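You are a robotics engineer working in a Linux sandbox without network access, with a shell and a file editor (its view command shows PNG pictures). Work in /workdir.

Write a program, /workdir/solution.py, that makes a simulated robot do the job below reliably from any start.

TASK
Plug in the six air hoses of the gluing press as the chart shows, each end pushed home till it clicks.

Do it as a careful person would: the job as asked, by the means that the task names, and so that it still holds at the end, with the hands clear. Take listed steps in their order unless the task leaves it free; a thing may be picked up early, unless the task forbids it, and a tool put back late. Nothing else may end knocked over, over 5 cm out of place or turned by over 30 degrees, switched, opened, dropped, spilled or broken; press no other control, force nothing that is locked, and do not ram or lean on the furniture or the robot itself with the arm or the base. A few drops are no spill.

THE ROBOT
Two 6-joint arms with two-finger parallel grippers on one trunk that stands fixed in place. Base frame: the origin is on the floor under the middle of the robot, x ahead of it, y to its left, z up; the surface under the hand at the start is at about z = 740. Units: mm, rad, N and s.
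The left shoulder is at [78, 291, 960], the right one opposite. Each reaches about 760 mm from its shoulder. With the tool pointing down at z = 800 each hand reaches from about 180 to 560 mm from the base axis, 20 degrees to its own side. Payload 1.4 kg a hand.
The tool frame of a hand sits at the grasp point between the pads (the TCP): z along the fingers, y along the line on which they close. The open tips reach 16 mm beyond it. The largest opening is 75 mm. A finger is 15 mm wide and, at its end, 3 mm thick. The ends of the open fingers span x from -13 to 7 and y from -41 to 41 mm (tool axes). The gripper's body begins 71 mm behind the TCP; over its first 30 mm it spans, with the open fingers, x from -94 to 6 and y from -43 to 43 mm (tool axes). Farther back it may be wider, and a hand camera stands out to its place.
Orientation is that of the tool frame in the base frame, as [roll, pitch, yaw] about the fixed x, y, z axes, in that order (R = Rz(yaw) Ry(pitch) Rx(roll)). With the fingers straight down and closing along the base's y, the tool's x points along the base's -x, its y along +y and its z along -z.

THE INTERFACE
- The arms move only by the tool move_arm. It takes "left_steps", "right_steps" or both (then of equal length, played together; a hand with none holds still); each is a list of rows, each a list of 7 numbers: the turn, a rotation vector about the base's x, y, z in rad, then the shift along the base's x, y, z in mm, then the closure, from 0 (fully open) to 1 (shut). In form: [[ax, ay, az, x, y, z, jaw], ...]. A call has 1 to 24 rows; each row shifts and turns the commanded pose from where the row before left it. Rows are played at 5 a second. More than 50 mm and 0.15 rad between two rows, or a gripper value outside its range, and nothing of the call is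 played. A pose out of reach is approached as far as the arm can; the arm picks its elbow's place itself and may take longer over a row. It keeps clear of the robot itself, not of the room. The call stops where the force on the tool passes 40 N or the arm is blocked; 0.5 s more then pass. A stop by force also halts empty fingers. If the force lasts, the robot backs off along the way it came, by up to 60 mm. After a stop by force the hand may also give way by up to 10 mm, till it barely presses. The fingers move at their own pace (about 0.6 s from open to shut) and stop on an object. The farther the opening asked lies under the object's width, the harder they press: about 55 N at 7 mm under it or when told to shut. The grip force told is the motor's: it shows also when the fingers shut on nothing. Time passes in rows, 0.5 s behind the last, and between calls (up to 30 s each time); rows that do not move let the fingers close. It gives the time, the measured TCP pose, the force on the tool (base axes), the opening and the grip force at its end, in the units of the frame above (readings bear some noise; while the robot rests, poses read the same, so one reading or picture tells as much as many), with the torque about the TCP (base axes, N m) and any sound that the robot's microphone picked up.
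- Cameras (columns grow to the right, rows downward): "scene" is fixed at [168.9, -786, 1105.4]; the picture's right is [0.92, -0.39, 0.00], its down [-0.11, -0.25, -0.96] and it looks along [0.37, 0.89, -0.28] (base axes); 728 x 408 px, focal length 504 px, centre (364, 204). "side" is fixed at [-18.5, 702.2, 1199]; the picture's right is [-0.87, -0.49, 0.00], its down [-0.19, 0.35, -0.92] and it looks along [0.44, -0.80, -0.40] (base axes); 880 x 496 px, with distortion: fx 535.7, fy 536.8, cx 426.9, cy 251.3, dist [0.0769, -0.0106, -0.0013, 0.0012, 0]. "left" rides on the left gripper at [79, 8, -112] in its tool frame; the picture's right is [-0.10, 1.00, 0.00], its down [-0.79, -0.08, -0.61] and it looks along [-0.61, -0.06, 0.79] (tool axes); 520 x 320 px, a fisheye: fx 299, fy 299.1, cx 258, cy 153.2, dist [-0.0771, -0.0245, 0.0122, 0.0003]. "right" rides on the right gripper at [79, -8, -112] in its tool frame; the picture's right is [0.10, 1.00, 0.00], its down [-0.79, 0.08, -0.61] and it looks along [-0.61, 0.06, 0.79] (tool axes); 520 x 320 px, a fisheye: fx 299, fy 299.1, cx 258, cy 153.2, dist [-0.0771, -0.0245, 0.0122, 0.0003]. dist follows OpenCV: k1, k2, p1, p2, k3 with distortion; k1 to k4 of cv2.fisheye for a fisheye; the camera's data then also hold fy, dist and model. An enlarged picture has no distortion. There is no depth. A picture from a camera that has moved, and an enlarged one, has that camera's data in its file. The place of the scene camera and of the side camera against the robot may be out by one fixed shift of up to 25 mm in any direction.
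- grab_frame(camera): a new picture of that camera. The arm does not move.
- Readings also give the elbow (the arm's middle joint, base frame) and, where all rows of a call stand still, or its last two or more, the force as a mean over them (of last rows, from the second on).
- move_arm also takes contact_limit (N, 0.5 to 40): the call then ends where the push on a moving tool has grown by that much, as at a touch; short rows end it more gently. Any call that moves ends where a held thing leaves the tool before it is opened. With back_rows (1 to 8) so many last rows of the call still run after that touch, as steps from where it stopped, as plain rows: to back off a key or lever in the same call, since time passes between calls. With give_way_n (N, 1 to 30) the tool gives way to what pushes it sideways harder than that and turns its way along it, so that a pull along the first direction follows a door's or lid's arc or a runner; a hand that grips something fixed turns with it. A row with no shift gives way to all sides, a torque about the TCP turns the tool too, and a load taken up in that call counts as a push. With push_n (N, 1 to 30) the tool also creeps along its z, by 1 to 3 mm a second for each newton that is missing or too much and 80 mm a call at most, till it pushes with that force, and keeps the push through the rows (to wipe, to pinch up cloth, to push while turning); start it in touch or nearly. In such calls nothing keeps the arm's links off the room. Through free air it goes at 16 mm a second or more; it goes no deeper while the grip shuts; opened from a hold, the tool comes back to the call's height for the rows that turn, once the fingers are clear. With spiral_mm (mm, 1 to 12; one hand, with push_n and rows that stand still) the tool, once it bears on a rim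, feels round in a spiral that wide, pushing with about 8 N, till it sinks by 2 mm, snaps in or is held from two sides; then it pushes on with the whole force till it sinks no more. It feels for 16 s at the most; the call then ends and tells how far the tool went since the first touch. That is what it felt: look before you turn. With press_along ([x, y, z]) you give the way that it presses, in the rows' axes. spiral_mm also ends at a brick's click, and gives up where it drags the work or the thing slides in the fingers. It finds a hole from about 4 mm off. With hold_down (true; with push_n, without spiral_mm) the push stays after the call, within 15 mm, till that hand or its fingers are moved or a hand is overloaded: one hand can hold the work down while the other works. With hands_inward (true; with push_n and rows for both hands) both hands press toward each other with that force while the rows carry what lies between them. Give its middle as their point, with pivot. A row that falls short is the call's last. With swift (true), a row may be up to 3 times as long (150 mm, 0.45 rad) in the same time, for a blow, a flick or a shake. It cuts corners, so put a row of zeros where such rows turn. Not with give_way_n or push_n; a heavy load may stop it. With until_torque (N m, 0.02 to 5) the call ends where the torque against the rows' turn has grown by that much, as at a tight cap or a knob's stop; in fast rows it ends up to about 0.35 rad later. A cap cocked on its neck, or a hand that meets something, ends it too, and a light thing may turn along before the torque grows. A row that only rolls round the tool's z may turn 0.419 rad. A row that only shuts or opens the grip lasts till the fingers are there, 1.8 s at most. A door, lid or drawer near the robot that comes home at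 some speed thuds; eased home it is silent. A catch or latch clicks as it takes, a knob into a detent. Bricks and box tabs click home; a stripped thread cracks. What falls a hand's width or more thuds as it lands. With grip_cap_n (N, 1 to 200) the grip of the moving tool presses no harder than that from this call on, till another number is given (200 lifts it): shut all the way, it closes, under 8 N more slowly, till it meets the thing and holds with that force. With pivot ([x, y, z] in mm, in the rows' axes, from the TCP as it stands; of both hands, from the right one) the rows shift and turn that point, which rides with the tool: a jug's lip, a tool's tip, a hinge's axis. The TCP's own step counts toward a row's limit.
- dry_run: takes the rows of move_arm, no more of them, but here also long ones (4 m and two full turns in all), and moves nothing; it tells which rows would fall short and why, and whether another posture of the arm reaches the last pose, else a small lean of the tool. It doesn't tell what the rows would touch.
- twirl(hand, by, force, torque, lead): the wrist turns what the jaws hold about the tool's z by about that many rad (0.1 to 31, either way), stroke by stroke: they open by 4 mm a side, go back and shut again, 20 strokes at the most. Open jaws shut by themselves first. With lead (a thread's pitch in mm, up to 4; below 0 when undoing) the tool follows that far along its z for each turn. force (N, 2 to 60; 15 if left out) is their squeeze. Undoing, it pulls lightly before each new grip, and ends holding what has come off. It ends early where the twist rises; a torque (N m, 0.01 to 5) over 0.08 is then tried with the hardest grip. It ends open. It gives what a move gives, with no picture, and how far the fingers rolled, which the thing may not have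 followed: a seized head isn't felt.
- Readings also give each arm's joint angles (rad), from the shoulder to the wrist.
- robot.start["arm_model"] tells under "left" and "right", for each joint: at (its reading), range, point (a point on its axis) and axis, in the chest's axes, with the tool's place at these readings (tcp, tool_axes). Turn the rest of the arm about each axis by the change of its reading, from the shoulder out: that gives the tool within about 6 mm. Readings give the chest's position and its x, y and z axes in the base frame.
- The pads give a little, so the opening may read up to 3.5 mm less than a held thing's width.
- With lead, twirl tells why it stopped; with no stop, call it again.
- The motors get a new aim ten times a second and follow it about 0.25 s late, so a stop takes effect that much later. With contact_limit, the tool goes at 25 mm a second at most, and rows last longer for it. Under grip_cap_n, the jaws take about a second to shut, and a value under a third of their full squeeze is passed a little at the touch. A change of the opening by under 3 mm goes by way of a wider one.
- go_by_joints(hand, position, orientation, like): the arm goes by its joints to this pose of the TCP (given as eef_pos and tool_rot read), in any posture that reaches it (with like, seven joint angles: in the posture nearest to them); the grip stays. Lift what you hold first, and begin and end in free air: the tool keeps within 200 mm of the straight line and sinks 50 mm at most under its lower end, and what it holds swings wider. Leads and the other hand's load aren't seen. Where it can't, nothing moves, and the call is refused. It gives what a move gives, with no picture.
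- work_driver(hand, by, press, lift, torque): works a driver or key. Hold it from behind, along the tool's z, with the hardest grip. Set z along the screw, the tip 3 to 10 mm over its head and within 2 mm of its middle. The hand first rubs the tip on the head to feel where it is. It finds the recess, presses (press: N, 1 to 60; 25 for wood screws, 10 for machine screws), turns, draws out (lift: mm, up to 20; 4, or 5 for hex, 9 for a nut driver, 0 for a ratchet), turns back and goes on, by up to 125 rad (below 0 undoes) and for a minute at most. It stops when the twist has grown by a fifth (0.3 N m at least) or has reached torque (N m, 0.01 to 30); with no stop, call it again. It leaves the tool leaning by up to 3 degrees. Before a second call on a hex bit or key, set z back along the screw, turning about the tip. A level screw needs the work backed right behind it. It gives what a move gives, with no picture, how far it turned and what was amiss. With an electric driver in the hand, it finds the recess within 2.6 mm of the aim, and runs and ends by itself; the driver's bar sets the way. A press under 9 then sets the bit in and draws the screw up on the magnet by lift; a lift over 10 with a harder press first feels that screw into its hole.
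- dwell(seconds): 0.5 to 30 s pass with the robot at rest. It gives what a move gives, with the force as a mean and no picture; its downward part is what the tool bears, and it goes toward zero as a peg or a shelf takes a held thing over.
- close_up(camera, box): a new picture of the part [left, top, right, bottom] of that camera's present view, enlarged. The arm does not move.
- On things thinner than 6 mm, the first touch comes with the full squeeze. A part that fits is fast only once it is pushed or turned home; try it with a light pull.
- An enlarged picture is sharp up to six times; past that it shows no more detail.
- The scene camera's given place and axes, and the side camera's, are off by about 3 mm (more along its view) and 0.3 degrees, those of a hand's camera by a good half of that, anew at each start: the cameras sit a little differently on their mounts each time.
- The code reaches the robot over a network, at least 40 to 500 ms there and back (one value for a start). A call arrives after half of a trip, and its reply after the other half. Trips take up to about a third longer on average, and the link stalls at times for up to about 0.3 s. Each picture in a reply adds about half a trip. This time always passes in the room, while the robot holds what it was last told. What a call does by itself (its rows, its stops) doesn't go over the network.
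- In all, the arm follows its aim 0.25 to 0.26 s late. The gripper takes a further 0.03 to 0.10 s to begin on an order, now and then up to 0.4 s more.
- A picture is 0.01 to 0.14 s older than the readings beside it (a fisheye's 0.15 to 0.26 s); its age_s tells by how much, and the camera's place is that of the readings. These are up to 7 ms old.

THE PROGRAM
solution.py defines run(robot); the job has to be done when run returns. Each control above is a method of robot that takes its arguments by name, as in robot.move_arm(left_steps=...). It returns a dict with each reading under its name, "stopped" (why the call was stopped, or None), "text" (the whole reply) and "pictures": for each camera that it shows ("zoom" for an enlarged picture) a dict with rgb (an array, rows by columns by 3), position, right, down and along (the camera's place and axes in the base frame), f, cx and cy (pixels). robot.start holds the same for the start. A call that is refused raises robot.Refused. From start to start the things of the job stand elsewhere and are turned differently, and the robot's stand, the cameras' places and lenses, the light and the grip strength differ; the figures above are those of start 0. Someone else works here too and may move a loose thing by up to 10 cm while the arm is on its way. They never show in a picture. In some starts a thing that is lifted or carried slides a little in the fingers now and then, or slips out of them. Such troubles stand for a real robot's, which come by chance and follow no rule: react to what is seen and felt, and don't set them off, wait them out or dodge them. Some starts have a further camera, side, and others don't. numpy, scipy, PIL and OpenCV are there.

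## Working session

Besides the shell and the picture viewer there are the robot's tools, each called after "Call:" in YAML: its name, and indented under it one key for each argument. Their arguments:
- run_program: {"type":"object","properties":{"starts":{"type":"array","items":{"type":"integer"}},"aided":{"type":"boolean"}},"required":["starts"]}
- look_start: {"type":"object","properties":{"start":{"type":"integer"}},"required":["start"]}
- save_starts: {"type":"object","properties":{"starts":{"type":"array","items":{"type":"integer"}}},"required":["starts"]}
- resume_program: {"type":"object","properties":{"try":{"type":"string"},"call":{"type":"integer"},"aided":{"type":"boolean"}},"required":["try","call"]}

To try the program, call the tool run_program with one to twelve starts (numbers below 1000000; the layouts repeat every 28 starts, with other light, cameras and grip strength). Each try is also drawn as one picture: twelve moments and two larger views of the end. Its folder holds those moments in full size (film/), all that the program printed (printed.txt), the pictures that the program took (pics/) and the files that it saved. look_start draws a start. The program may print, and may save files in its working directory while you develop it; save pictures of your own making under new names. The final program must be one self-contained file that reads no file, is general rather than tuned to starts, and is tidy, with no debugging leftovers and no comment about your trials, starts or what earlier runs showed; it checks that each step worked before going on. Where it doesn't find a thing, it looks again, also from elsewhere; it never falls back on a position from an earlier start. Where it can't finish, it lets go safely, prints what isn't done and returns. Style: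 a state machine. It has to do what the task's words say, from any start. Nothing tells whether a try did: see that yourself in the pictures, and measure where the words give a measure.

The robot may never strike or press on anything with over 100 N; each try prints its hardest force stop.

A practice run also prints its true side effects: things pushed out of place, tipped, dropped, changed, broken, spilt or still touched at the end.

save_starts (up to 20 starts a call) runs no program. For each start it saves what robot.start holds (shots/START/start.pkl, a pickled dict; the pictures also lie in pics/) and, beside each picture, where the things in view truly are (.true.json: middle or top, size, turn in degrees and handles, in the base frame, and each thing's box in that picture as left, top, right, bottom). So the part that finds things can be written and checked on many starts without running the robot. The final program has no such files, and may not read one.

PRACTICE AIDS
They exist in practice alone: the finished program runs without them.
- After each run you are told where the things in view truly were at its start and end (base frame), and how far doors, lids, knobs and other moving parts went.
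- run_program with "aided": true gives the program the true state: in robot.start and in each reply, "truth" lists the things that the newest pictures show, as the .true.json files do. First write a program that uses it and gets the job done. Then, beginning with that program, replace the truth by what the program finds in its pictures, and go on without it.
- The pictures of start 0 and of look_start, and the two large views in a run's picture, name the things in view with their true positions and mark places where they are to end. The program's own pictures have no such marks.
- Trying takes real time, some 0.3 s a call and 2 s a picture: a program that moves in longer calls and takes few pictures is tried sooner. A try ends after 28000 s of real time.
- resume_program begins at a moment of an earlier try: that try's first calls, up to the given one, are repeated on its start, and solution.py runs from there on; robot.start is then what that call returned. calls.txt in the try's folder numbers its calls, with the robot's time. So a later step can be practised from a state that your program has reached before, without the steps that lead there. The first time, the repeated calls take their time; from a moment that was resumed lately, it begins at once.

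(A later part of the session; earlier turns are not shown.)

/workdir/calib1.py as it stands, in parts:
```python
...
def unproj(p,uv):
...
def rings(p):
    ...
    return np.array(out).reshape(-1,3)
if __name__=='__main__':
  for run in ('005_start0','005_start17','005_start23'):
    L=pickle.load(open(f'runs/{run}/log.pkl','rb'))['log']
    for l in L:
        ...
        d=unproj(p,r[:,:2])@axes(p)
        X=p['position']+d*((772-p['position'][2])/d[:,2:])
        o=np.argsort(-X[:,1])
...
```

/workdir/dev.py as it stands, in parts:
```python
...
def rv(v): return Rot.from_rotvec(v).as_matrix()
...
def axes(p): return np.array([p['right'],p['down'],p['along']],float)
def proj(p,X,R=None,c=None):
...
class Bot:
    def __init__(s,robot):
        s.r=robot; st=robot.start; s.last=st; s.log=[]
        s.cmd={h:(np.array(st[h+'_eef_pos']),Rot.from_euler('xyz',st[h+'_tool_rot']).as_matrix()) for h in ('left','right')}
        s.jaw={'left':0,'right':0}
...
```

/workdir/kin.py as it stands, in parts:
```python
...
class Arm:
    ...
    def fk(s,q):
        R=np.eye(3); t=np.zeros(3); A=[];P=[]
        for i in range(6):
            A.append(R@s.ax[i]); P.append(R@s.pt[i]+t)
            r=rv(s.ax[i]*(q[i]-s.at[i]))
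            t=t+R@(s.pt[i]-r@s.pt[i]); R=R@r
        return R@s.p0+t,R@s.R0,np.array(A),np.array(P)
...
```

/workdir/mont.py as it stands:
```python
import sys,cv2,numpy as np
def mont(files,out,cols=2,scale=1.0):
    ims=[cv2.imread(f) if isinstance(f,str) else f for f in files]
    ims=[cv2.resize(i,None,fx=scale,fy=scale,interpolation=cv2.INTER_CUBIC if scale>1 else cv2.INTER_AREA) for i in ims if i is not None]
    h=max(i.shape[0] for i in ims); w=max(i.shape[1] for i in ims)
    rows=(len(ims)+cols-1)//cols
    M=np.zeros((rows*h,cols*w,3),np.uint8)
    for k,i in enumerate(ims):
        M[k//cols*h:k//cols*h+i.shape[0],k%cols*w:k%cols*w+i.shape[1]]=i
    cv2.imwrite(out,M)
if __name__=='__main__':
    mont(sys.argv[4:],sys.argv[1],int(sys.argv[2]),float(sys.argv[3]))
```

View /workdir/tmp/a.png

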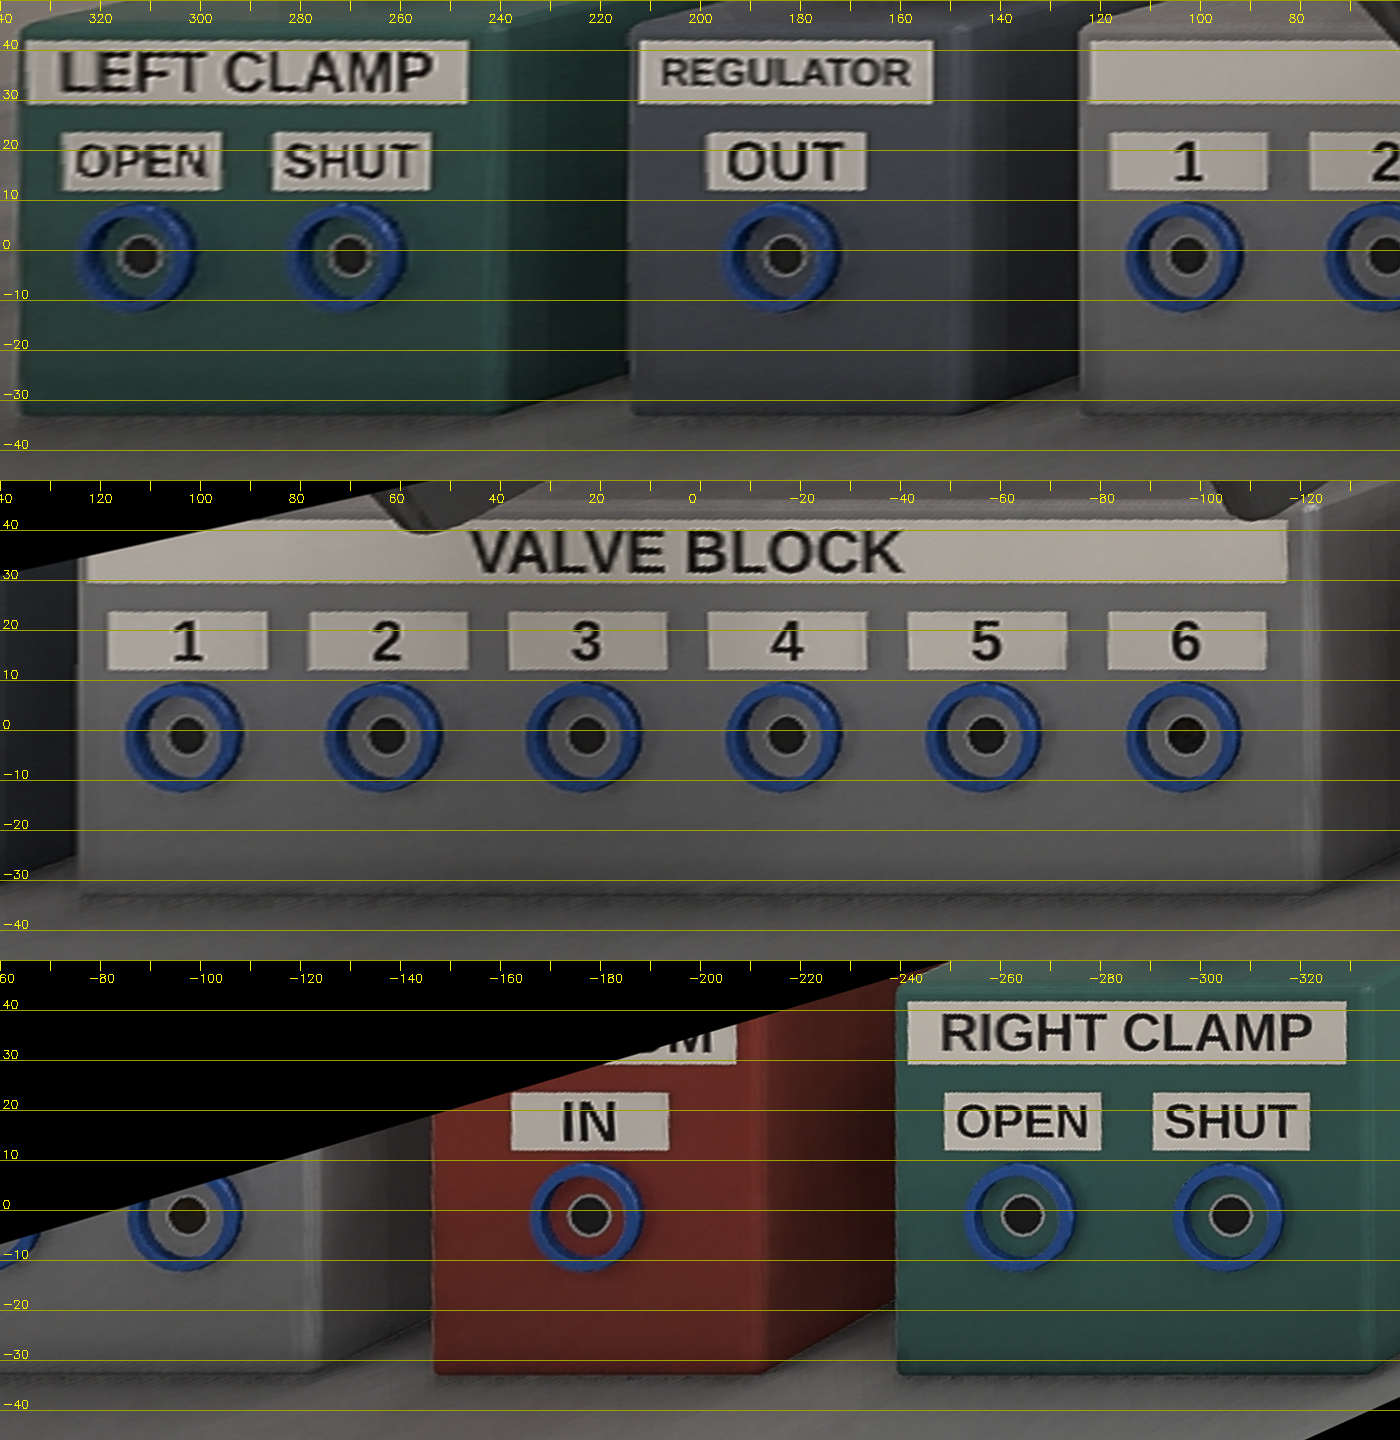

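```bash
cd /workdir; cat > loc.py <<'E'
from calib1 import *
from scipy.optimize import least_squares
PZ=32.
PY=np.array([310.5,268.5,181,100,60,20,-20,-60,-100,-181,-268.5,-310.5])
LAB=[(y,PZ+19,16.,6.) for y in PY]+[(y,PZ+37,w,6.5) for y,w in ((289.5,44),(181,29),(0,120),(-181,29),(-289.5,44))]
def plane_view(p,R,c,o,u,v,W,H,k=8):
    gx,gy=np.meshgrid((np.arange(W//k+3)-1)*k,(np.arange(H//k+3)-1)*k)
    P=o+gx[...,None]*u+gy[...,None]*v
    uv=proj(p,P.reshape(-1,3),R,c).reshape(gx.shape+(2,)).astype(np.float32)
    M=np.float32([[1/k,0,1],[0,1/k,1]])
    m=cv2.warpAffine(uv,M,(W,H),flags=cv2.INTER_LINEAR|cv2.WARP_INVERSE_MAP)
    return cv2.remap(p['rgb'],m,None,cv2.INTER_CUBIC).astype(np.float32)
def blue(im): return np.clip((im[...,2]-np.maximum(im[...,0],im[...,1]))/(im.sum(2)/3+10),0,0.6)
def coarse(p,R,c):
    r=rings(p)
    if len(r)<1: return None
    d=unproj(p,r[:,:2])@R; X=c+d*((-2-c[0])/d[:,:1])
    best=None
    for x in X:
        for y in PY:
            if abs(x[1]-y)>32: continue
            e=np.abs((X[:,1]-x[1]+y)[:,None]-PY); s=np.minimum(e.min(1),12).sum()+0.1*abs(x[1]-y)
            if best is None or s<best[0]: best=(s,e.argmin(1))
    if best is None: return None
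    P=np.c_[np.full(len(X),-1.5),PY[best[1]],np.full(len(X),PZ)]
    def res(a): return np.r_[(proj(p,P,R@rv(a[:3]).T,c+a[3:])-r[:,:2]).ravel(),a[:3]/0.08,a[3:]/8]
    a=least_squares(res,np.zeros(6),x_scale=[.01]*3+[1]*3,loss='soft_l1').x
    return R@rv(a[:3]).T,c+a[3:]
def samples():
    S=[]
    for i,(y,z,w,h) in enumerate(LAB):
        for s in (1,-1):
            for t in np.arange(-w+3,w-2.9,3.25): S.append((y+t,z+s*h,0,s,i))
            for t in (-3.,0,3): S.append((y+s*w,z+t,s,0,i))
    return np.array(S)
S=samples()
def edges(p,R,c,rng):
    P=np.c_[np.zeros(len(S)),S[:,:2]]; N=np.c_[np.zeros(len(S)),S[:,2:4]]; T=np.c_[np.zeros(len(S)),S[:,3],-S[:,2]]
    o=np.arange(-rng-1,rng+1.01,0.25)
    g=p['rgb'].astype(np.float32).min(2)
    prof=0
    for t in (-1,0,1):
        uv=proj(p,(P[:,None]+o[None,:,None]*N[:,None]+t*T[:,None]).reshape(-1,3),R,c).reshape(len(S),-1,2).astype(np.float32)
        prof=prof+cv2.remap(g,uv,None,cv2.INTER_CUBIC)/3
    gr=prof[:,:-4]-prof[:,4:]; oo=o[2:-2]
    k=np.clip(gr.argmax(1),1,gr.shape[1]-2); i=np.arange(len(S))
    a,b,d=gr[i,k-1],gr[i,k],gr[i,k+1]
    off=oo[k]+0.25*0.5*(a-d)/np.minimum(a-2*b+d,-1e-3)
    uv=proj(p,P,R,c); sc=np.linalg.norm(proj(p,P+N,R,c)-uv,axis=1)
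    ok=(b>=a)&(b>=d)&(b>0.07*prof[i,k])&(prof.min(1)>12)&(prof[i,k]>70)&(sc>0.7)&(uv[:,0]>3)&(uv[:,0]<g.shape[1]-4)&(uv[:,1]>3)&(uv[:,1]<g.shape[0]-4)
    m=proj(p,P+off[:,None]*N,R,c); t=proj(p,P+off[:,None]*N+T,R,c)-m; n=np.c_[t[:,1],-t[:,0]]; n/=np.linalg.norm(n,axis=1)[:,None]
    return ok,P,m,n,off
def refine(p,R,c):
    R0,c0=R,c; a=np.zeros(6); 
    r=rings(p)
    for rng in (2.5,1.5,1.):
        ok,P,m,n,off=edges(p,R,c,rng)
        if len(r):
            Q=np.c_[np.full(12,-1.3),PY,np.full(12,PZ)]; D=np.linalg.norm(proj(p,Q,R,c)[None]-r[:,None,:2],axis=2); Q=Q[D.argmin(1)]
        def res(a):
            RR,cc=R0@rv(a[:3]).T,c0+a[3:]
            return np.r_[((proj(p,P[ok],RR,cc)-m[ok])*n[ok]).sum(1)/0.3,(proj(p,Q,RR,cc)-r[:,:2]).ravel()/0.25,a[:3]/0.08,a[3:]/8]
        s=least_squares(res,a,x_scale=[.01]*3+[1]*3,loss='cauchy'); a=s.x
        R,c=R0@rv(a[:3]).T,c0+a[3:]
    e=((proj(p,P,R,c)-m)*n).sum(1); inl=ok&(np.abs(e)<0.6)
    ok,P,m,n,off=edges(p,R,c,1.)
    return R,c,dict(ok=inl&ok,P=P,m=m,n=n,off=off,Q=Q,r=r,cov=np.linalg.inv(s.jac.T@s.jac))
if __name__=='__main__':
  out={}; offs=[]
  for run,o in (('005_start0',[545,-20,740]),('005_start17',[560,-5,740]),('005_start23',[553,10,740])):
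    L=pickle.load(open(f'runs/{run}/log.pkl','rb'))['log']
    for l in L:
        if l['cam'] not in('left','right'): continue
        p=l['pic']; R,c=axes(p),p['position']-np.array(o,float)
        k=coarse(p,R,c)
        if k is None: print('none'); continue
        R1,c1,info=refine(p,*k)
        print(run,l['cam'],np.array(l['state'][l['cam']+'_eef_pos']).round(),np.degrees(Rot.from_matrix(R1.T@R).as_rotvec()),c1-c,info['ok'].sum(),len(info['r']),np.degrees(np.sqrt(np.diag(info['cov'])[1])).round(2))
        out.setdefault(run,[]).append(dict(cam=l['cam'],R=R1,c=c1,info=info,state=l['state'],pic={k:v for k,v in p.items() if k!='rgb'}))
        offs.append(np.where(info['ok'],info['off'],np.nan))
  pickle.dump(out,open('tmp/poses.pkl','wb'))
  offs=np.array(offs)
  for i in range(len(LAB)): print(LAB[i],[round(float(np.nanmedian(offs[:,(S[:,4]==i)&(S[:,2]==a)&(S[:,3]==b)])),2) for a,b in ((1,0),(-1,0),(0,1),(0,-1))])
E
python3 loc.py 2>/dev/null | cut -c5- | grep -v start23
```

```text
start0 left [377. 250. 859.] [-0.86  2.76 -0.03] [ 1.37  9.71 14.33] 159 3 0.62
start0 left [378.  98. 860.] [0.24 2.97 0.34] [ 0.07  0.47 16.02] 258 6 0.44
start0 left [379.   0. 860.] [0.68 2.99 0.28] [ 1.87 -3.63 15.24] 284 4 0.46
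start0 left [467.  -2. 803.] [0.55 3.51 0.23] [ 2.99 -4.82  9.52] 297 5 0.38
start0 left [470.  80. 800.] [0.34 4.36 0.41] [ 4.31 -0.84 12.08] 338 7 0.33
start0 left [469. 162. 798.] [-0.07  4.63  0.46] [ 4.21  2.99 13.62] 282 6 0.38
start0 left [468. 243. 799.] [-0.5   4.25  0.45] [ 2.93  5.73 12.86] 204 4 0.56
start0 left [418. 240. 789.] [-0.29  3.48  1.23] [-3.93  4.29 11.06] 92 1 0.9
start0 left [420. 140. 792.] [0.13 5.64 0.54] [ 4.67 -1.59 20.57] 241 5 0.47
start0 left [422.  42. 791.] [0.52 5.4  0.35] [ 5.03  3.67 17.74] 225 5 0.46
start0 left [420.  40. 792.] [0.55 4.55 0.41] [ 3.8  -4.72 15.27] 251 6 0.45
start0 left [349. 153. 801.] [ 0.1   1.57 -0.73] [-6.69  9.13  3.21] 147 2 1.21
start0 left [472.  83. 803.] [0.28 4.08 0.2 ] [ 3.78 -1.   11.88] 361 7 0.34
start0 left [469.  82. 799.] [0.29 5.68 0.29] [ 4.42  0.52 14.69] 361 7 0.41
start0 left [470.  82. 802.] [0.3  4.46 0.14] [ 4.06 -1.29 13.21] 351 7 0.33
start0 left [332. 151. 899.] [-0.23  0.24  0.23] [-7.71  5.89  7.33] 24 2 1.38
start0 right [ 377. -249.  861.] [-0.85  1.76  1.32] [ -4.23 -29.18   9.06] 171 2 0.54
start0 right [380. -99. 861.] [-2.38  2.12  0.64] [ -0.6  -19.79  12.89] 266 6 0.43
start0 right [378.   0. 861.] [-2.98  2.13  0.4 ] [  1.32 -14.38  14.04] 246 5 0.45
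start0 right [468.  -1. 799.] [-2.82  2.73  0.36] [  3.45 -15.59   7.7 ] 300 4 0.42
start0 right [469. -81. 798.] [-2.51  4.32  0.28] [  5.23 -19.55  11.95] 365 8 0.35
start0 right [ 469. -162.  798.] [-1.97  4.45  0.22] [  4.43 -21.74  12.67] 294 5 0.36
start0 right [ 468. -241.  798.] [-1.28  4.84  0.4 ] [  4.49 -24.96  13.5 ] 276 4 0.46
start0 right [ 419. -242.  788.] [-1.21  4.54  0.86] [  3.43 -28.38  13.93] 116 2 0.66
start0 right [ 420. -140.  791.] [-2.29  5.32  0.45] [  3.94 -18.07  17.67] 232 5 0.47
start0 right [419. -41. 791.] [-2.69  4.81  0.18] [  6.17 -22.72  18.04] 258 4 0.43
start0 right [420. -40. 791.] [-2.79  3.6   0.55] [  4.15 -16.77  10.95] 250 4 0.56
start0 right [ 350. -151.  800.] [-2.48  5.41  0.35] [  0.74 -23.74  24.17] 167 2 1.4
start0 right [470. -81. 801.] [-2.47  4.03  0.52] [  4.57 -18.53  12.27] 350 8 0.35
start0 right [468. -81. 798.] [-2.56  5.45  0.18] [  5.23 -20.54  14.17] 366 8 0.39
start0 right [470. -81. 802.] [-2.48  4.17  0.49] [  4.89 -18.69  12.74] 379 8 0.33
start0 right [ 329. -152.  901.] [ 2.23 -0.07  0.9 ] [-4.69  2.59  1.8 ] 10 1 1.38
start17 left [379. 251. 858.] [-1.91  4.26  0.01] [20.56 29.1  17.12] 160 2 0.66
start17 left [379. 100. 860.] [-0.11  4.27  0.63] [18.47 21.22 16.9 ] 231 4 0.5
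start17 left [378.   1. 862.] [1.09 4.65 1.44] [22.32 12.39 16.7 ] 262 4 0.43
start17 left [468.  -0. 800.] [0.51 4.77 0.97] [22.42 15.32  8.25] 330 6 0.33
start17 left [470.  82. 798.] [0.07 4.92 0.98] [21.34 19.48  8.39] 335 6 0.39
start17 left [471. 164. 798.] [-4.17  5.81 -8.56] [ 5.95 60.67 20.13] 93 5 0.76
start17 left [469. 243. 799.] [-1.35  4.9   0.86] [19.94 23.13 11.03] 229 3 0.45
start17 left [419. 242. 789.] [-1.26  3.87  1.58] [12.5  22.12  7.51] 101 2 0.84
start17 left [420. 140. 790.] [-0.23  5.43  0.88] [20.79 18.19 15.23] 262 5 0.54
start17 left [420.  42. 791.] [  2.01 -15.26  20.28] [ -43.13 -103.19  -77.89] 101 5 2.59
start17 left [420.  40. 791.] [0.65 5.51 1.49] [23.5  14.11 13.76] 261 5 0.49
start17 left [349. 152. 800.] [-0.06  3.67  0.51] [11.47 23.51  8.24] 144 2 1.51
start17 left [470.  81. 802.] [0.06 4.98 0.75] [20.89 17.37 10.35] 349 7 0.4
start17 left [468.  80. 799.] [0.01 6.61 0.61] [21.95 19.76 12.86] 348 6 0.49
start17 left [470.  80. 801.] [0.02 5.22 0.77] [21.77 18.31 10.92] 345 7 0.37
start17 left [331. 152. 899.] [-0.4  -1.13  1.84] [ 2.28 19.29 -5.41] 23 1 1.69
start17 right [ 377. -248.  858.] [-1.03 -1.16  1.96] [ 4.28 -7.33 -1.03] 180 2 0.6
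start17 right [380. -99. 859.] [-0.12 -0.49  1.34] [ 0.54 -4.53 -6.45] 29 1 1.54
start17 right [382.   0. 861.] [-1.86  2.07  2.81] [17.65 -2.22 12.04] 245 2 0.52
start17 right [469.  -0. 800.] [-2.44  2.    2.13] [18.08 -0.13  5.05] 307 4 0.45
start17 right [469. -81. 798.] [-2.19  2.97  2.04] [19.03 -4.48  8.37] 339 7 0.39
start17 right [ 470. -161.  798.] [-1.76  2.7   2.02] [17.9  -7.41  7.96] 330 5 0.36
start17 right [ 469. -240.  798.] [-1.3   2.67  2.07] [ 17.25 -10.83   8.39] 282 3 0.5
start17 right [ 420. -242.  789.] [-1.04  3.25  2.85] [ 19.71 -15.08  13.14] 87 2 0.85
start17 right [ 420. -139.  791.] [-1.76  3.96  2.49] [15.79 -3.91 12.57] 225 3 0.63
start17 right [419. -39. 791.] [-2.25  2.95  2.13] [20.21 -7.06 12.27] 194 5 0.55
start17 right [420. -40. 791.] [-2.35  4.3   2.09] [17.06  1.67 12.6 ] 249 5 0.54

start17 right [471. -79. 802.] [-2.17  2.67  2.28] [18.2  -3.39  8.46] 335 7 0.4
start17 right [468. -80. 799.] [-2.54  4.3   1.88] [19.75 -5.42 11.5 ] 351 7 0.45
start17 right [470. -80. 801.] [-2.18  2.56  2.22] [18.26 -3.7   7.81] 356 4 0.42









float64(310.5), 51.0, 16.0, 6.0) [-0.11, -0.15, -0.03, 0.16]
float64(268.5), 51.0, 16.0, 6.0) [-0.03, -0.08, 0.04, 0.12]
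float64(181.0), 51.0, 16.0, 6.0) [0.08, -0.22, 0.08, 0.15]
float64(100.0), 51.0, 16.0, 6.0) [-0.01, -0.18, -0.05, 0.02]
float64(60.0), 51.0, 16.0, 6.0) [0.0, -0.12, -0.03, 0.0]
float64(20.0), 51.0, 16.0, 6.0) [-0.09, -0.11, -0.04, 0.02]
float64(-20.0), 51.0, 16.0, 6.0) [-0.11, -0.08, -0.03, -0.01]
float64(-60.0), 51.0, 16.0, 6.0) [-0.12, -0.07, -0.04, -0.01]
float64(-100.0), 51.0, 16.0, 6.0) [-0.13, -0.04, -0.07, -0.02]
float64(-181.0), 51.0, 16.0, 6.0) [-0.08, 0.05, 0.06, 0.1]
float64(-268.5), 51.0, 16.0, 6.0) [0.08, -0.0, 0.14, 0.15]
float64(-310.5), 51.0, 16.0, 6.0) [0.07, -0.01, 0.19, 0.18]
.5, 69.0, 44, 6.5) [0.09, 0.14, 0.07, 0.03]
, 69.0, 29, 6.5) [0.25, 0.34, 0.02, 0.01]
69.0, 120, 6.5) [0.1, 0.02, -0.1, -0.13]
1, 69.0, 29, 6.5) [0.38, 0.35, 0.04, -0.02]
9.5, 69.0, 44, 6.5) [0.26, 0.05, 0.05, 0.09]
```

```bash
cd /workdir; cat > fitarm.py <<'E'
from dev import *
from kin import Arm
from scipy.optimize import least_squares
D=pickle.load(open('tmp/poses.pkl','rb'))
def grav(arm,q):
    p,R,A,P=arm.fk(q)
    m=[(1,1.5,(P[1]+P[2])/2),(2,1.0,(P[2]+P[3])/2),(3,0.4,P[4]),(4,0.4,P[5]),(5,0.7,p+R@[-40,0,-100])]
    return np.array([sum(A[j]@np.cross(x-P[j],[0,0,-9.81e-3*w]) for k,w,x in m if k>=j) for j in range(6)])
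for run,o in (('005_start0',[545,-20,740]),('005_start17',[578,10,740]),('005_start23',[553,10,740])):
    st=pickle.load(open(f'runs/{run}/log.pkl','rb'))['start']
    arms={h:Arm(st['arm_model'][h],np.array(st['chest position'])) for h in('left','right')}
    obs=[d for d in D[run] if d['info']['ok'].sum()>140]
    for d in obs:
        h=d['cam']; d['q']=np.array(d['state'][h+'_joint angles'])[[0,1,3,4,5,6]]; d['g']=grav(arms[h],d['q']); d['fk']=arms[h].fk(d['q'])
    if run=='005_start0':
        for d in obs[:9]: print(d['q'],d['g'],d['fk'][0]-d['state'][d['cam']+'_eef_pos'])
    def pred(a,d):
        h=d['cam']; b=a[4:22] if h=='left' else a[22:]
        dq=b[:6]+b[6:12]*d['g']
        p0,R0=d['fk'][:2]; p1,R1=arms[h].fk(d['q']+dq)[:2]
        Rc=axes(d['pic']).T; c=d['pic']['position']
        c=p1+R1@(R0.T@(c-p0)+b[15:18]); Rc=R1@rv(b[12:15])@R0.T@Rc
        W=rv([0,0,a[3]]).T
        return (W@Rc).T,W@(c-o-a[:3])
    def err(a,d):
        R,c=pred(a,d); return np.r_[Rot.from_matrix(d['R'].T@R).as_rotvec(),d['c']-c]
    sig=np.r_[30,30,0.1,0.1,np.tile(np.r_[[.04]*6,[.02,.01,.01,.05,.05,.05],[.003]*3,[1.5]*3],2)]
    for d in obs: d['W']=np.linalg.cholesky(np.linalg.inv(d['info']['cov']+np.diag([.002]*3+[.4]*3)**2)).T
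    s=least_squares(lambda a:np.concatenate([d['W']@err(a,d) for d in obs]+[a/sig]),np.zeros(40),x_scale=sig,loss='soft_l1'); a=s.x
    print(run,a[:3]+o,np.degrees(a[3]))
    for b in (a[4:22],a[22:]): print(' off',np.degrees(b[:6]),'sag',np.degrees(b[6:12]),'cam',np.degrees(b[12:15]),b[15:])
    E=np.array([err(a,d) for d in obs]); E[:,:3]=np.degrees(E[:,:3]); print(' rms',np.sqrt((E**2).mean(0)))
    if run=='005_start0': print(E)
E
python3 fitarm.py
```

```text
[0.17 0.15 2.16 0.49 1.62 0.15] [ 0.    6.29  5.03  0.69 -0.03  0.  ] [0.01 0.15 0.33]
[0.59 0.36 1.88 0.6  1.76 0.55] [ 0.    8.06  5.12  0.62 -0.09 -0.  ] [0.12 0.5  0.46]
[0.78 0.59 1.53 0.77 1.81 0.74] [ 0.    9.95  5.27  0.55 -0.12 -0.  ] [-0.49  0.41 -0.29]
[0.69 0.81 1.42 0.49 1.89 0.63] [ 0.   11.42  5.3   0.79 -0.16 -0.  ] [0.06 0.5  0.12]
[0.55 0.66 1.72 0.31 1.84 0.49] [ 0.   10.18  5.02  0.85 -0.13  0.  ] [0.22 0.17 0.3 ]
[0.36 0.55 1.93 0.18 1.75 0.32] [ 0.    9.16  4.8   0.9  -0.09  0.  ] [0.4  0.21 0.36]
[0.16 0.48 2.04 0.11 1.66 0.14] [ 0.    8.58  4.69  0.93 -0.04  0.  ] [0.69 0.34 0.05]
[0.51 0.51 2.   0.3  1.98 0.87] [ 0.    8.53  4.45  0.66 -0.21 -0.  ] [-0.15  0.6   0.16]
[0.64 0.59 1.9  0.14 1.68 0.18] [ 0.    9.5   4.8   0.94 -0.05  0.  ] [ 0.04 -0.34  0.18]
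005_start0 [546.37 -18.59 739.99] -0.900609839737666
 off [-0.93  0.87 -2.02  6.73  0.57 -0.54] sag [-0.    0.14 -0.7  -0.16  6.31  0.01] cam [ 1.62  0.68 -0.03] [ 0.67  1.67 -3.34]
 off [-1.84 -0.31 -0.51  6.89  1.81 -1.23] sag [-0.    0.17 -0.73  0.08  4.28  0.02] cam [-1.35  0.51  0.02] [ 1.86 -1.86 -2.48]
 rms [0.28 1.15 0.43 2.92 4.94 5.35]
[[ -0.31  -0.69  -0.98   0.49  10.13  -5.95]
 [ -0.03  -0.29  -0.49  -3.28   3.42  -1.76]
 [ -0.07  -0.16  -0.51  -1.9   -1.35   0.2 ]
 [ -0.08  -0.04  -0.23   0.25  -5.49  -0.46]
 [  0.02   0.65  -0.1    1.6   -0.8    1.14]
 [ -0.05   0.77  -0.16   2.25   2.4    2.1 ]
 [ -0.07   0.28  -0.31   2.57   3.62   0.91]
 [  0.41   2.03   0.12   3.26   1.52   9.3 ]
 [ -0.9    1.64  -0.33   0.37   4.84   7.  ]
 [  0.26   1.05  -0.02   2.06  -1.88   5.3 ]
 [ -0.33  -2.14  -1.06  -8.82  14.74  -9.15]
 [ -0.05   0.38  -0.3    1.03  -0.98   0.94]
 [ -0.23   1.9    0.1    1.49   1.68   6.1 ]
 [ -0.05   0.75  -0.36   1.24  -1.23   2.38]
 [  0.44  -1.98   1.22  -6.32 -10.81 -10.61]
 [ -0.07  -0.84   0.4   -5.03  -1.43  -3.89]
 [ -0.21  -0.37   0.07  -3.72   5.16  -0.13]
 [  0.03  -0.42   0.04  -0.53   5.31  -2.01]
 [ -0.01   0.73   0.02   1.56   0.3    1.16]
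 [  0.06   0.42   0.09   1.64  -2.19   0.99]
 [  0.16   0.39   0.38   3.04  -5.36   1.2 ]
 [ -0.23   1.68  -0.06   2.33  -0.3    7.79]
 [  0.64   1.49   0.09  -0.19  -3.     6.72]
 [ -0.15   0.5   -0.06   1.84   2.09   2.39]
 [  0.13   1.9    0.05  -2.48  -6.44  13.35]
 [  0.04   0.45   0.27   0.85   1.31   1.46]
 [  0.18   1.82  -0.1    1.46  -1.08   5.86]
 [  0.04   0.6    0.25   1.15   1.2    1.81]]
005_start17 [549.4   -8.67 739.99] 0.5666905701659694
 off [-2.71  1.25 -2.47  6.45 -1.14 -0.06] sag [ 0.    0.12 -0.47  0.19  4.96  0.01] cam [ 0.7   0.2  -0.03] [-0.83  1.65 -3.08]
 off [-1.23  1.92 -2.69  5.46  0.3  -3.75] sag [-0.    0.08 -0.57  0.05  3.56  0.02] cam [-0.99  0.05 -0.  ] [ 2.4  -0.33 -3.48]
 rms [0.22 1.03 0.42 3.38 4.42 4.7 ]
005_start23 [521.66  23.38 739.99] 3.002232522713895
 off [-2.39 -5.68 -0.47  6.43 -0.51  2.06] sag [ 0.    0.11  1.24 -4.56 -0.53  0.  ] cam [-0.03 -0.02  0.  ] [-0.26 -0.37  0.06]
 off [ 3.1   0.53 -0.43  7.21  2.18 -1.67] sag [ 0.    0.12 -0.88 -0.09  2.12  0.04] cam [-0.89  0.74 -0.03] [ 4.79  0.72 -3.21]
 rms [0.29 1.3  0.25 3.17 7.75 6.3 ]
```

```bash
cd /workdir; cat > fitarm2.py <<'E'
from dev import *
from kin import Arm
from scipy.optimize import least_squares
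import sys
D=pickle.load(open('tmp/poses.pkl','rb'))
def grav(arm,q):
    p,R,A,P=arm.fk(q)
    m=[(1,1.5,(P[1]+P[2])/2),(2,1.0,(P[2]+P[3])/2),(3,0.4,P[4]),(4,0.4,P[5]),(5,0.7,p+R@[-40,0,-100])]
    return np.array([sum(A[j]@np.cross(x-P[j],[0,0,-9.81e-3*w]) for k,w,x in m if k>=j) for j in range(6)])
for run,o in (('005_start0',[545,-20,740]),('005_start17',[560,-5,740])):
    st=pickle.load(open(f'runs/{run}/log.pkl','rb'))['start']
    arms={h:Arm(st['arm_model'][h],np.array(st['chest position'])) for h in('left','right')}
    obs=[d for d in D[run] if d['info']['ok'].sum()>140]
    for d in obs:
        h=d['cam']; d['q']=np.array(d['state'][h+'_joint angles'])[[0,1,3,4,5,6]]; d['g']=grav(arms[h],d['q']); d['fk']=arms[h].fk(d['q'])
    def pred(a,d):
        h=d['cam']; b=a[4:22] if h=='left' else a[22:40]
        dq=b[:6]+b[6:12]*d['g']
        p0,R0=d['fk'][:2]; p1,R1=arms[h].fk(d['q']+dq)[:2]
        Rc=axes(d['pic']).T; c=d['pic']['position']
        c=p1+R1@(R0.T@(c-p0)+b[15:18]); Rc=R1@rv(b[12:15])@R0.T@Rc
        W=rv([0,0,a[3]]).T
        return (W@Rc).T,W@(c-o-a[:3])
    def err(a,d):
        R,c=pred(a,d); g=a[40:]; i=d['info']; ok=i['ok']; P=i['P'][ok].copy(); Q=i['Q'].copy()
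        P[:,2]+=np.where(P[:,2]>60,g[1],g[0]); P[:,0]+=g[2]; Q[:,0]+=g[3]; P[:,1]*=1+g[4]; Q[:,1]*=1+g[4]
        pic=dict(d['pic']); pic['f']=pic['f']*(1+g[5]); pic['fy']=pic['fy']*(1+g[5])
        return np.r_[((proj(pic,P,R,c)-i['m'][ok])*i['n'][ok]).sum(1)/1.0,(proj(pic,Q,R,c)-i['r'][:,:2]).ravel()/0.4]
    sig=np.r_[30,30,0.1,0.1,np.tile(np.r_[[.04]*6,[.02,.01,.01,.05,.05,.05],[.05]*3,[10]*3],2),1,1,.001,1,0.05,0.02]
    s=least_squares(lambda a:np.concatenate([err(a,d) for d in obs]+[a/sig]),np.zeros(len(sig)),x_scale=sig,loss='soft_l1',max_nfev=40); a=s.x
    print(run,a[:3]+o,np.degrees(a[3]),'geom',a[40:44],a[44:]*100)
    for b in (a[4:22],a[22:40]): print(' off',np.degrees(b[:6]),'sag',np.degrees(b[6:12]),'cam',np.degrees(b[12:15]),b[15:])
    print(np.array([np.sqrt((err(a,d)**2).mean()) for d in obs]))
E
python3 fitarm2.py
```

```text
005_start0 [524.21 -18.52 739.97] -0.6470891164751321 geom [-1.21 -2.05 -0.    0.02] [-4.55 -0.07]
 off [ 0.56  1.03 -0.55  0.94 -0.77 -3.32] sag [ 0.   -0.01  0.06  0.29 -0.85 -0.06] cam [-0.09  0.26 -3.86] [ 1.5  -7.33 -5.51]
 off [-0.51  0.31  0.34  2.11  0.81 -2.  ] sag [-0.    0.03 -0.03  0.09 -1.91 -0.04] cam [-0.26  0.47  1.36] [ 2.22 -0.04 -6.81]
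[0.49 0.51 0.43 1.06 0.72 0.61 0.56 0.74 1.04 0.73 0.4  0.96 0.81 1.13 0.33 0.52 0.52 0.74 1.07 0.51 0.64 0.53 0.77 1.19 0.44 1.11 0.6  0.99]
005_start17 [525.53 -12.26 739.99] 0.4279570454064515 geom [-1.02 -1.79 -0.    0.17] [-4.35  0.  ]
 off [-0.52  0.69  0.08  2.46 -1.41 12.35] sag [-0.    0.07 -0.16  0.24 -3.18 -0.39] cam [ 0.15  0.86 10.9 ] [-5.13 26.15 -6.13]
 off [-0.04  1.11 -0.03  1.31 -0.08 15.79] sag [ 0.    0.04 -0.13 -0.5  -3.4  -0.11] cam [ -0.3    1.05 -18.62] [ -7.98 -40.81 -10.77]
[0.42 0.45 0.43 0.62 1.53 0.64 0.57 0.91 0.42 0.95 0.76 0.72 0.32 0.42 0.74 0.6  0.51 0.48 0.57 0.68 0.54 1.11 0.64 0.69]
```

```bash
cd /workdir; python3 - <<'E'
import re
s=open('loc.py').read()
s=s.replace("PZ=32.","PZ=30.").replace("[310.5,268.5,181,100,60,20,-20,-60,-100,-181,-268.5,-310.5]","[295,255,172,95,57,19,-19,-57,-95,-172,-255,-295.]")
s=s.replace("LAB=[(y,PZ+19,16.,6.) for y in PY]+[(y,PZ+37,w,6.5) for y,w in ((289.5,44),(181,29),(0,120),(-181,29),(-289.5,44))]","LAB=[(y,PZ+18,15.,5.5) for y in PY]+[(y,PZ+35,w,6.) for y,w in ((275,42),(172,28),(0,114),(-172,28),(-275,42))]")
s=s.replace("[545,-20,740]","[524,-18,740]").replace("[560,-5,740]","[525,-12,740]").replace("[553,10,740]","[522,20,740]")
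s=s.replace("        print(run,l['cam']","        if run=='005_start0': print(run,l['cam']").replace("out.setdefault(run,[]).append(dict(","out.setdefault(run,[]).append(dict(truth=l['truth'],")
open('loc.py','w').write(s)
s=open('fitarm2.py').read()
s=s.replace("(('005_start0',[545,-20,740]),('005_start17',[560,-5,740]))","(('005_start0',[524,-18,740]),('005_start17',[525,-12,740]),('005_start23',[522,20,740]))").replace("[.05]*3,[10]*3","[.004]*3,[2]*3")
s+='''
    E=[]
    for d in obs:
        R,c=pred(a,d); E.append(np.r_[np.degrees(Rot.from_matrix(d['R'].T@R).as_rotvec()),d['c']-c])
        for t in d['truth'] if isinstance(d['truth'],list) else d['truth']['things']:
            if 'plug' in t['name'] and d in obs[:3]:
                b=t['box']; X=rv([0,0,a[3]]).T@(np.array(t['centre'])-o-a[:3])
                if min(b[:2])>2 and b[2]<518 and run=='005_start0': print(t['name'],proj(d['pic'],X,R,c)[0]-[(b[0]+b[2])/2,(b[1]+b[3])/2],end='; ')
    print(np.array(E) if run=='005_start0' else np.median(np.abs(E),0))
'''
s=s.replace("d in obs[:3]","any(d is e for e in obs[:3])")
open('fitarm2.py','w').write(s)
E
python3 loc.py 2>/dev/null | cut -c5- | sed -n '1,16p;33,60p'; python3 fitarm2.py
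```

```text
start0 left [377. 250. 859.] [-0.97  1.26 -0.28] [-9.02 -1.39 -3.95] 187 3 0.57
start0 left [378.  98. 860.] [0.25 1.64 0.32] [-10.49  -3.86  -1.35] 267 6 0.46
start0 left [379.   0. 860.] [0.65 0.87 0.24] [-11.13  -2.62  -5.47] 328 4 0.47
start0 left [467.  -2. 803.] [0.56 1.48 0.27] [-10.33  -4.    -4.26] 291 5 0.35
start0 left [470.  80. 800.] [0.34 2.04 0.44] [-9.74 -4.21 -2.49] 328 7 0.4
start0 left [469. 162. 798.] [-2.86  1.83 -5.2 ] [ 23.01  -1.07 -17.58] 89 6 0.92
start0 left [468. 243. 799.] [-0.49  2.21  0.51] [-10.71  -6.29  -0.82] 203 4 0.52
start0 left [418. 240. 789.] [-0.65  2.91 -0.56] [-7.09 -3.85  0.83] 88 1 0.82
start0 left [420. 140. 792.] [0.11 3.24 0.53] [-7.67 -5.14  4.13] 239 5 0.51
start0 left [422.  42. 791.] [0.54 2.94 0.51] [-7.72 -1.31  1.66] 217 5 0.61
start0 left [420.  40. 792.] [0.59 2.51 0.61] [-7.63 -4.08  0.44] 242 6 0.52
start0 left [349. 153. 801.] [ 0.09  1.31 -0.67] [-10.98   1.23  -4.33] 176 2 1.38
start0 left [472.  83. 803.] [0.29 1.66 0.24] [-10.51  -4.67  -2.97] 351 7 0.4
start0 left [469.  82. 799.] [0.29 3.12 0.35] [-8.72 -3.23  0.01] 351 7 0.56
start0 left [470.  82. 802.] [0.3  1.88 0.14] [-10.43  -4.77  -2.18] 338 7 0.4
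start0 left [332. 151. 899.] [0.91 2.06 1.37] [ -7.55 -11.65   3.08] 27 2 1.3









float64(295.0), 48.0, 15.0, 5.5) [0.02, 0.09, 0.14, 0.21]
float64(255.0), 48.0, 15.0, 5.5) [0.18, 0.08, 0.21, 0.18]
float64(172.0), 48.0, 15.0, 5.5) [0.13, 0.08, 0.23, 0.21]
float64(95.0), 48.0, 15.0, 5.5) [0.07, 0.03, 0.1, 0.08]
float64(57.0), 48.0, 15.0, 5.5) [0.1, 0.06, 0.11, 0.05]
float64(19.0), 48.0, 15.0, 5.5) [0.06, 0.1, 0.15, 0.04]
float64(-19.0), 48.0, 15.0, 5.5) [0.04, 0.07, 0.12, 0.04]
float64(-57.0), 48.0, 15.0, 5.5) [0.09, 0.07, 0.12, 0.02]
float64(-95.0), 48.0, 15.0, 5.5) [0.06, 0.07, 0.11, 0.03]
float64(-172.0), 48.0, 15.0, 5.5) [0.18, 0.12, 0.21, 0.12]
float64(-255.0), 48.0, 15.0, 5.5) [0.26, 0.1, 0.29, 0.16]
float64(-295.0), 48.0, 15.0, 5.5) [0.12, 0.02, 0.33, 0.18]
, 65.0, 42, 6.0) [-0.05, 0.13, 0.15, 0.19]
, 65.0, 28, 6.0) [0.08, 0.06, 0.11, 0.14]
65.0, 114, 6.0) [0.09, 0.05, -0.03, 0.04]
2, 65.0, 28, 6.0) [0.09, 0.18, 0.13, 0.12]
5, 65.0, 42, 6.0) [0.15, -0.04, 0.13, 0.23]
005_start0 [519.37 -17.8  740.  ] -0.5996410977323444 geom [-0.16 -0.2  -0.    0.89] [-0.53  0.08]
 off [ 0.63 -0.18  0.24  0.3  -1.13  0.61] sag [ 0.    0.02  0.14  0.67 -0.48 -0.24] cam [-0.54 -0.07 -0.02] [ 2.69 -0.98 -0.56]
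 off [-0.4  -0.68  0.8   1.73  0.51 -0.68] sag [-0.    0.05  0.06  0.32 -1.63 -0.13] cam [0.06 0.19 0.04] [ 4.08 -0.82 -2.3 ]
[0.41 0.38 0.31 0.55 0.54 0.45 0.41 1.23 0.68 0.52 0.75 0.61 0.93 0.47 0.55 0.38 0.44 1.04 0.37 0.44 0.26 0.64 1.31 0.5  1.02 0.36 0.89]Traceback (most recent call last):
  File "/workdir/fitarm2.py", line 40, in <module>
    b=t['box']; X=rv([0,0,a[3]]).T@(np.array(t['centre'])-o-a[:3])
      ~^^^^^^^
KeyError: 'box'
```

```bash
cd /workdir; python3 -c "
import pickle
L=pickle.load(open('runs/005_start0/log.pkl','rb'))['log']
print(str(L[8]['truth'])[:900]); print(len(L[8]['truth']))
"; cat runs/005_start0/pics/*left.json | head -c 300; ls runs/005_start0/pics | head -20
```

```text
[{'name': 'yellow air hose', 'centre': [297.0, 329.0, 743.0], 'corners': [[233.0, 390.0, 742.0], [213.0, 354.0, 742.0], [375.0, 253.0, 747.0], [402.0, 300.0, 747.0]], 'top_z': 747.0}, {'name': 'yellow hose plug', 'centre': [422.0, 289.0, 747.0], 'size': [16.0, 14.0, 41.0], 'yaw': -120.0, 'tilt': 90, 'foot_top_z': [740.0, 754.0]}, {'name': 'yellow hose plug', 'centre': [395.0, 242.0, 747.0], 'size': [16.0, 14.0, 41.0], 'yaw': -120.0, 'tilt': 90, 'foot_top_z': [740.0, 754.0]}, {'name': 'blue air hose', 'centre': [351.0, 191.0, 743.0], 'corners': [[452.0, 233.0, 747.0], [262.0, 194.0, 742.0], [268.0, 158.0, 742.0], [459.0, 180.0, 747.0]], 'top_z': 747.0}, {'name': 'blue hose plug', 'centre': [474.0, 236.0, 747.0], 'size': [16.0, 14.0, 41.0], 'yaw': -82.0, 'tilt': 90, 'foot_top_z': [740.0, 754.0]}, {'name': 'blue hose plug', 'centre': [482.0, 183.0, 747.0], 'size': [16.0, 14.0, 41.0], 'yaw':
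16
{"position": [218.1, 162.3, 1114.6], "right": [0.1022, 0.9947, -0.0003], "down": [0.7835, -0.0803, 0.6161], "along": [0.6129, -0.0631, -0.7876], "f": 299.0, "cx": 258.0, "cy": 153.2, "fy": 299.1, "dist": [-0.0771, -0.0245, 0.0122, 0.0003], "model": "fisheye", "age_s": 0.231}{"position": [265.1, 257.000_left.json
000_left.png
000_right.json
000_right.png
000_scene.json
000_scene.png
000_side.json
000_side.png
003_zoom.json
003_zoom.png
004_zoom.json
004_zoom.png
005_zoom.json
005_zoom.png
006_zoom.json
006_zoom.png
008_zoom.json
008_zoom.png
009_zoom.json
009_zoom.png
```

```bash
cd /workdir; python3 - <<'E'
s=open('fitarm2.py').read()
i=s.index("        for t in d['truth']"); j=s.index("    print(np.array(E) if")
s=s[:i]+s[j:]
s=s.replace("print(np.array(E) if run=='005_start0' else np.median(np.abs(E),0))","print(np.c_[np.array(E),[d['q'][3:] for d in obs],[d['g'][4] for d in obs]][:14] if run=='005_start0' else np.median(np.abs(E),0))")
open('fitarm2.py','w').write(s)
E
python3 fitarm2.py
```

```text
005_start0 [519.37 -17.8  740.  ] -0.5996410977323444 geom [-0.16 -0.2  -0.    0.89] [-0.53  0.08]
 off [ 0.63 -0.18  0.24  0.3  -1.13  0.61] sag [ 0.    0.02  0.14  0.67 -0.48 -0.24] cam [-0.54 -0.07 -0.02] [ 2.69 -0.98 -0.56]
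 off [-0.4  -0.68  0.8   1.73  0.51 -0.68] sag [-0.    0.05  0.06  0.32 -1.63 -0.13] cam [0.06 0.19 0.04] [ 4.08 -0.82 -2.3 ]
[0.41 0.38 0.31 0.55 0.54 0.45 0.41 1.23 0.68 0.52 0.75 0.61 0.93 0.47 0.55 0.38 0.44 1.04 0.37 0.44 0.26 0.64 1.31 0.5  1.02 0.36 0.89]
[[ -0.51  -0.48  -0.65  -0.69   5.96  -2.56   0.49   1.62   0.15  -0.03]
 [ -0.1   -0.25  -0.11  -2.68   0.89  -0.02   0.6    1.76   0.55  -0.09]
 [ -0.08  -0.98  -0.24  -4.14   1.37  -3.66   0.77   1.81   0.74  -0.12]
 [ -0.05  -0.52  -0.09  -2.01  -0.4   -1.12   0.49   1.89   0.63  -0.16]
 [  0.05   0.03   0.12  -0.79   0.19   0.09   0.31   1.84   0.49  -0.13]
 [  0.03   0.32   0.26  -1.25   1.01   1.35   0.11   1.66   0.14  -0.04]
 [  0.01   1.35   0.08   0.06   0.83   5.95   0.3    1.98   0.87  -0.21]
 [  0.09   1.     0.26   1.58   0.83   4.07   0.14   1.68   0.18  -0.05]
 [  0.12   0.66   0.06  -0.77   0.83   3.02   0.54   2.04   1.09  -0.24]
 [ -0.15  -0.54  -0.94  -1.99   5.21  -2.52  -0.07   1.89   0.49  -0.15]
 [  0.01  -0.36  -0.07  -1.45  -0.27  -0.3    0.29   1.83   0.47  -0.13]
 [ -0.05   1.09   0.15   0.72   0.48   3.47   0.03   1.92   0.46  -0.16]
 [  0.02  -0.14  -0.17  -1.4   -0.41   0.44   0.29   1.83   0.47  -0.13]
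 [ -0.16  -2.88  -0.41  -9.61   1.84 -12.2    0.5    1.62   0.15  -0.03]]
005_start17 [518.53 -11.67 739.99] 0.4737035347427643 geom [-0.14 -0.06 -0.    0.71] [-0.4   0.02]
 off [-0.64 -0.43  0.58  1.46 -2.01  1.33] sag [-0.    0.07  0.04  0.48 -2.89 -0.45] cam [-0.42  0.36  0.03] [ 3.32  0.56 -1.7 ]
 off [ 0.38 -0.7   1.14  0.73 -0.39 -2.45] sag [ 0.    0.1  -0.1  -0.15 -3.98  0.06] cam [ 0.04  0.8  -0.12] [ 4.81 -0.97 -4.23]
[0.46 0.4  0.42 0.33 1.58 0.34 0.38 0.45 0.68 1.18 0.46 1.03 0.43 0.66 0.53 0.43 0.43 0.61 0.49 0.41 0.55 0.38 0.51 1.05 0.36 0.68]
[0.06 0.88 0.2  1.8  0.78 3.3 ]
005_start23 [518.28  -1.4  740.01] 0.4277173375016234 geom [-0.2  -0.26 -0.    1.39] [-0.75  0.07]
 off [  0.78   1.59 -29.29  11.15   0.26   1.21] sag [-0.    1.32  0.48  4.6  -8.27  0.  ] cam [ 0.82 -0.84 -0.11] [ 53.32  12.46 -23.63]
 off [ 1.28  0.51 -0.18  2.77  1.34 -1.14] sag [-0.   -0.01  0.01  0.57 -0.61  0.51] cam [ 0.08 -0.28 -0.08] [1.24 2.97 2.7 ]
[0.52 0.43 0.6  0.42 0.58 0.44 0.32 0.48 0.37]
[0.04 0.99 0.13 2.42 0.5  2.8 ]
```

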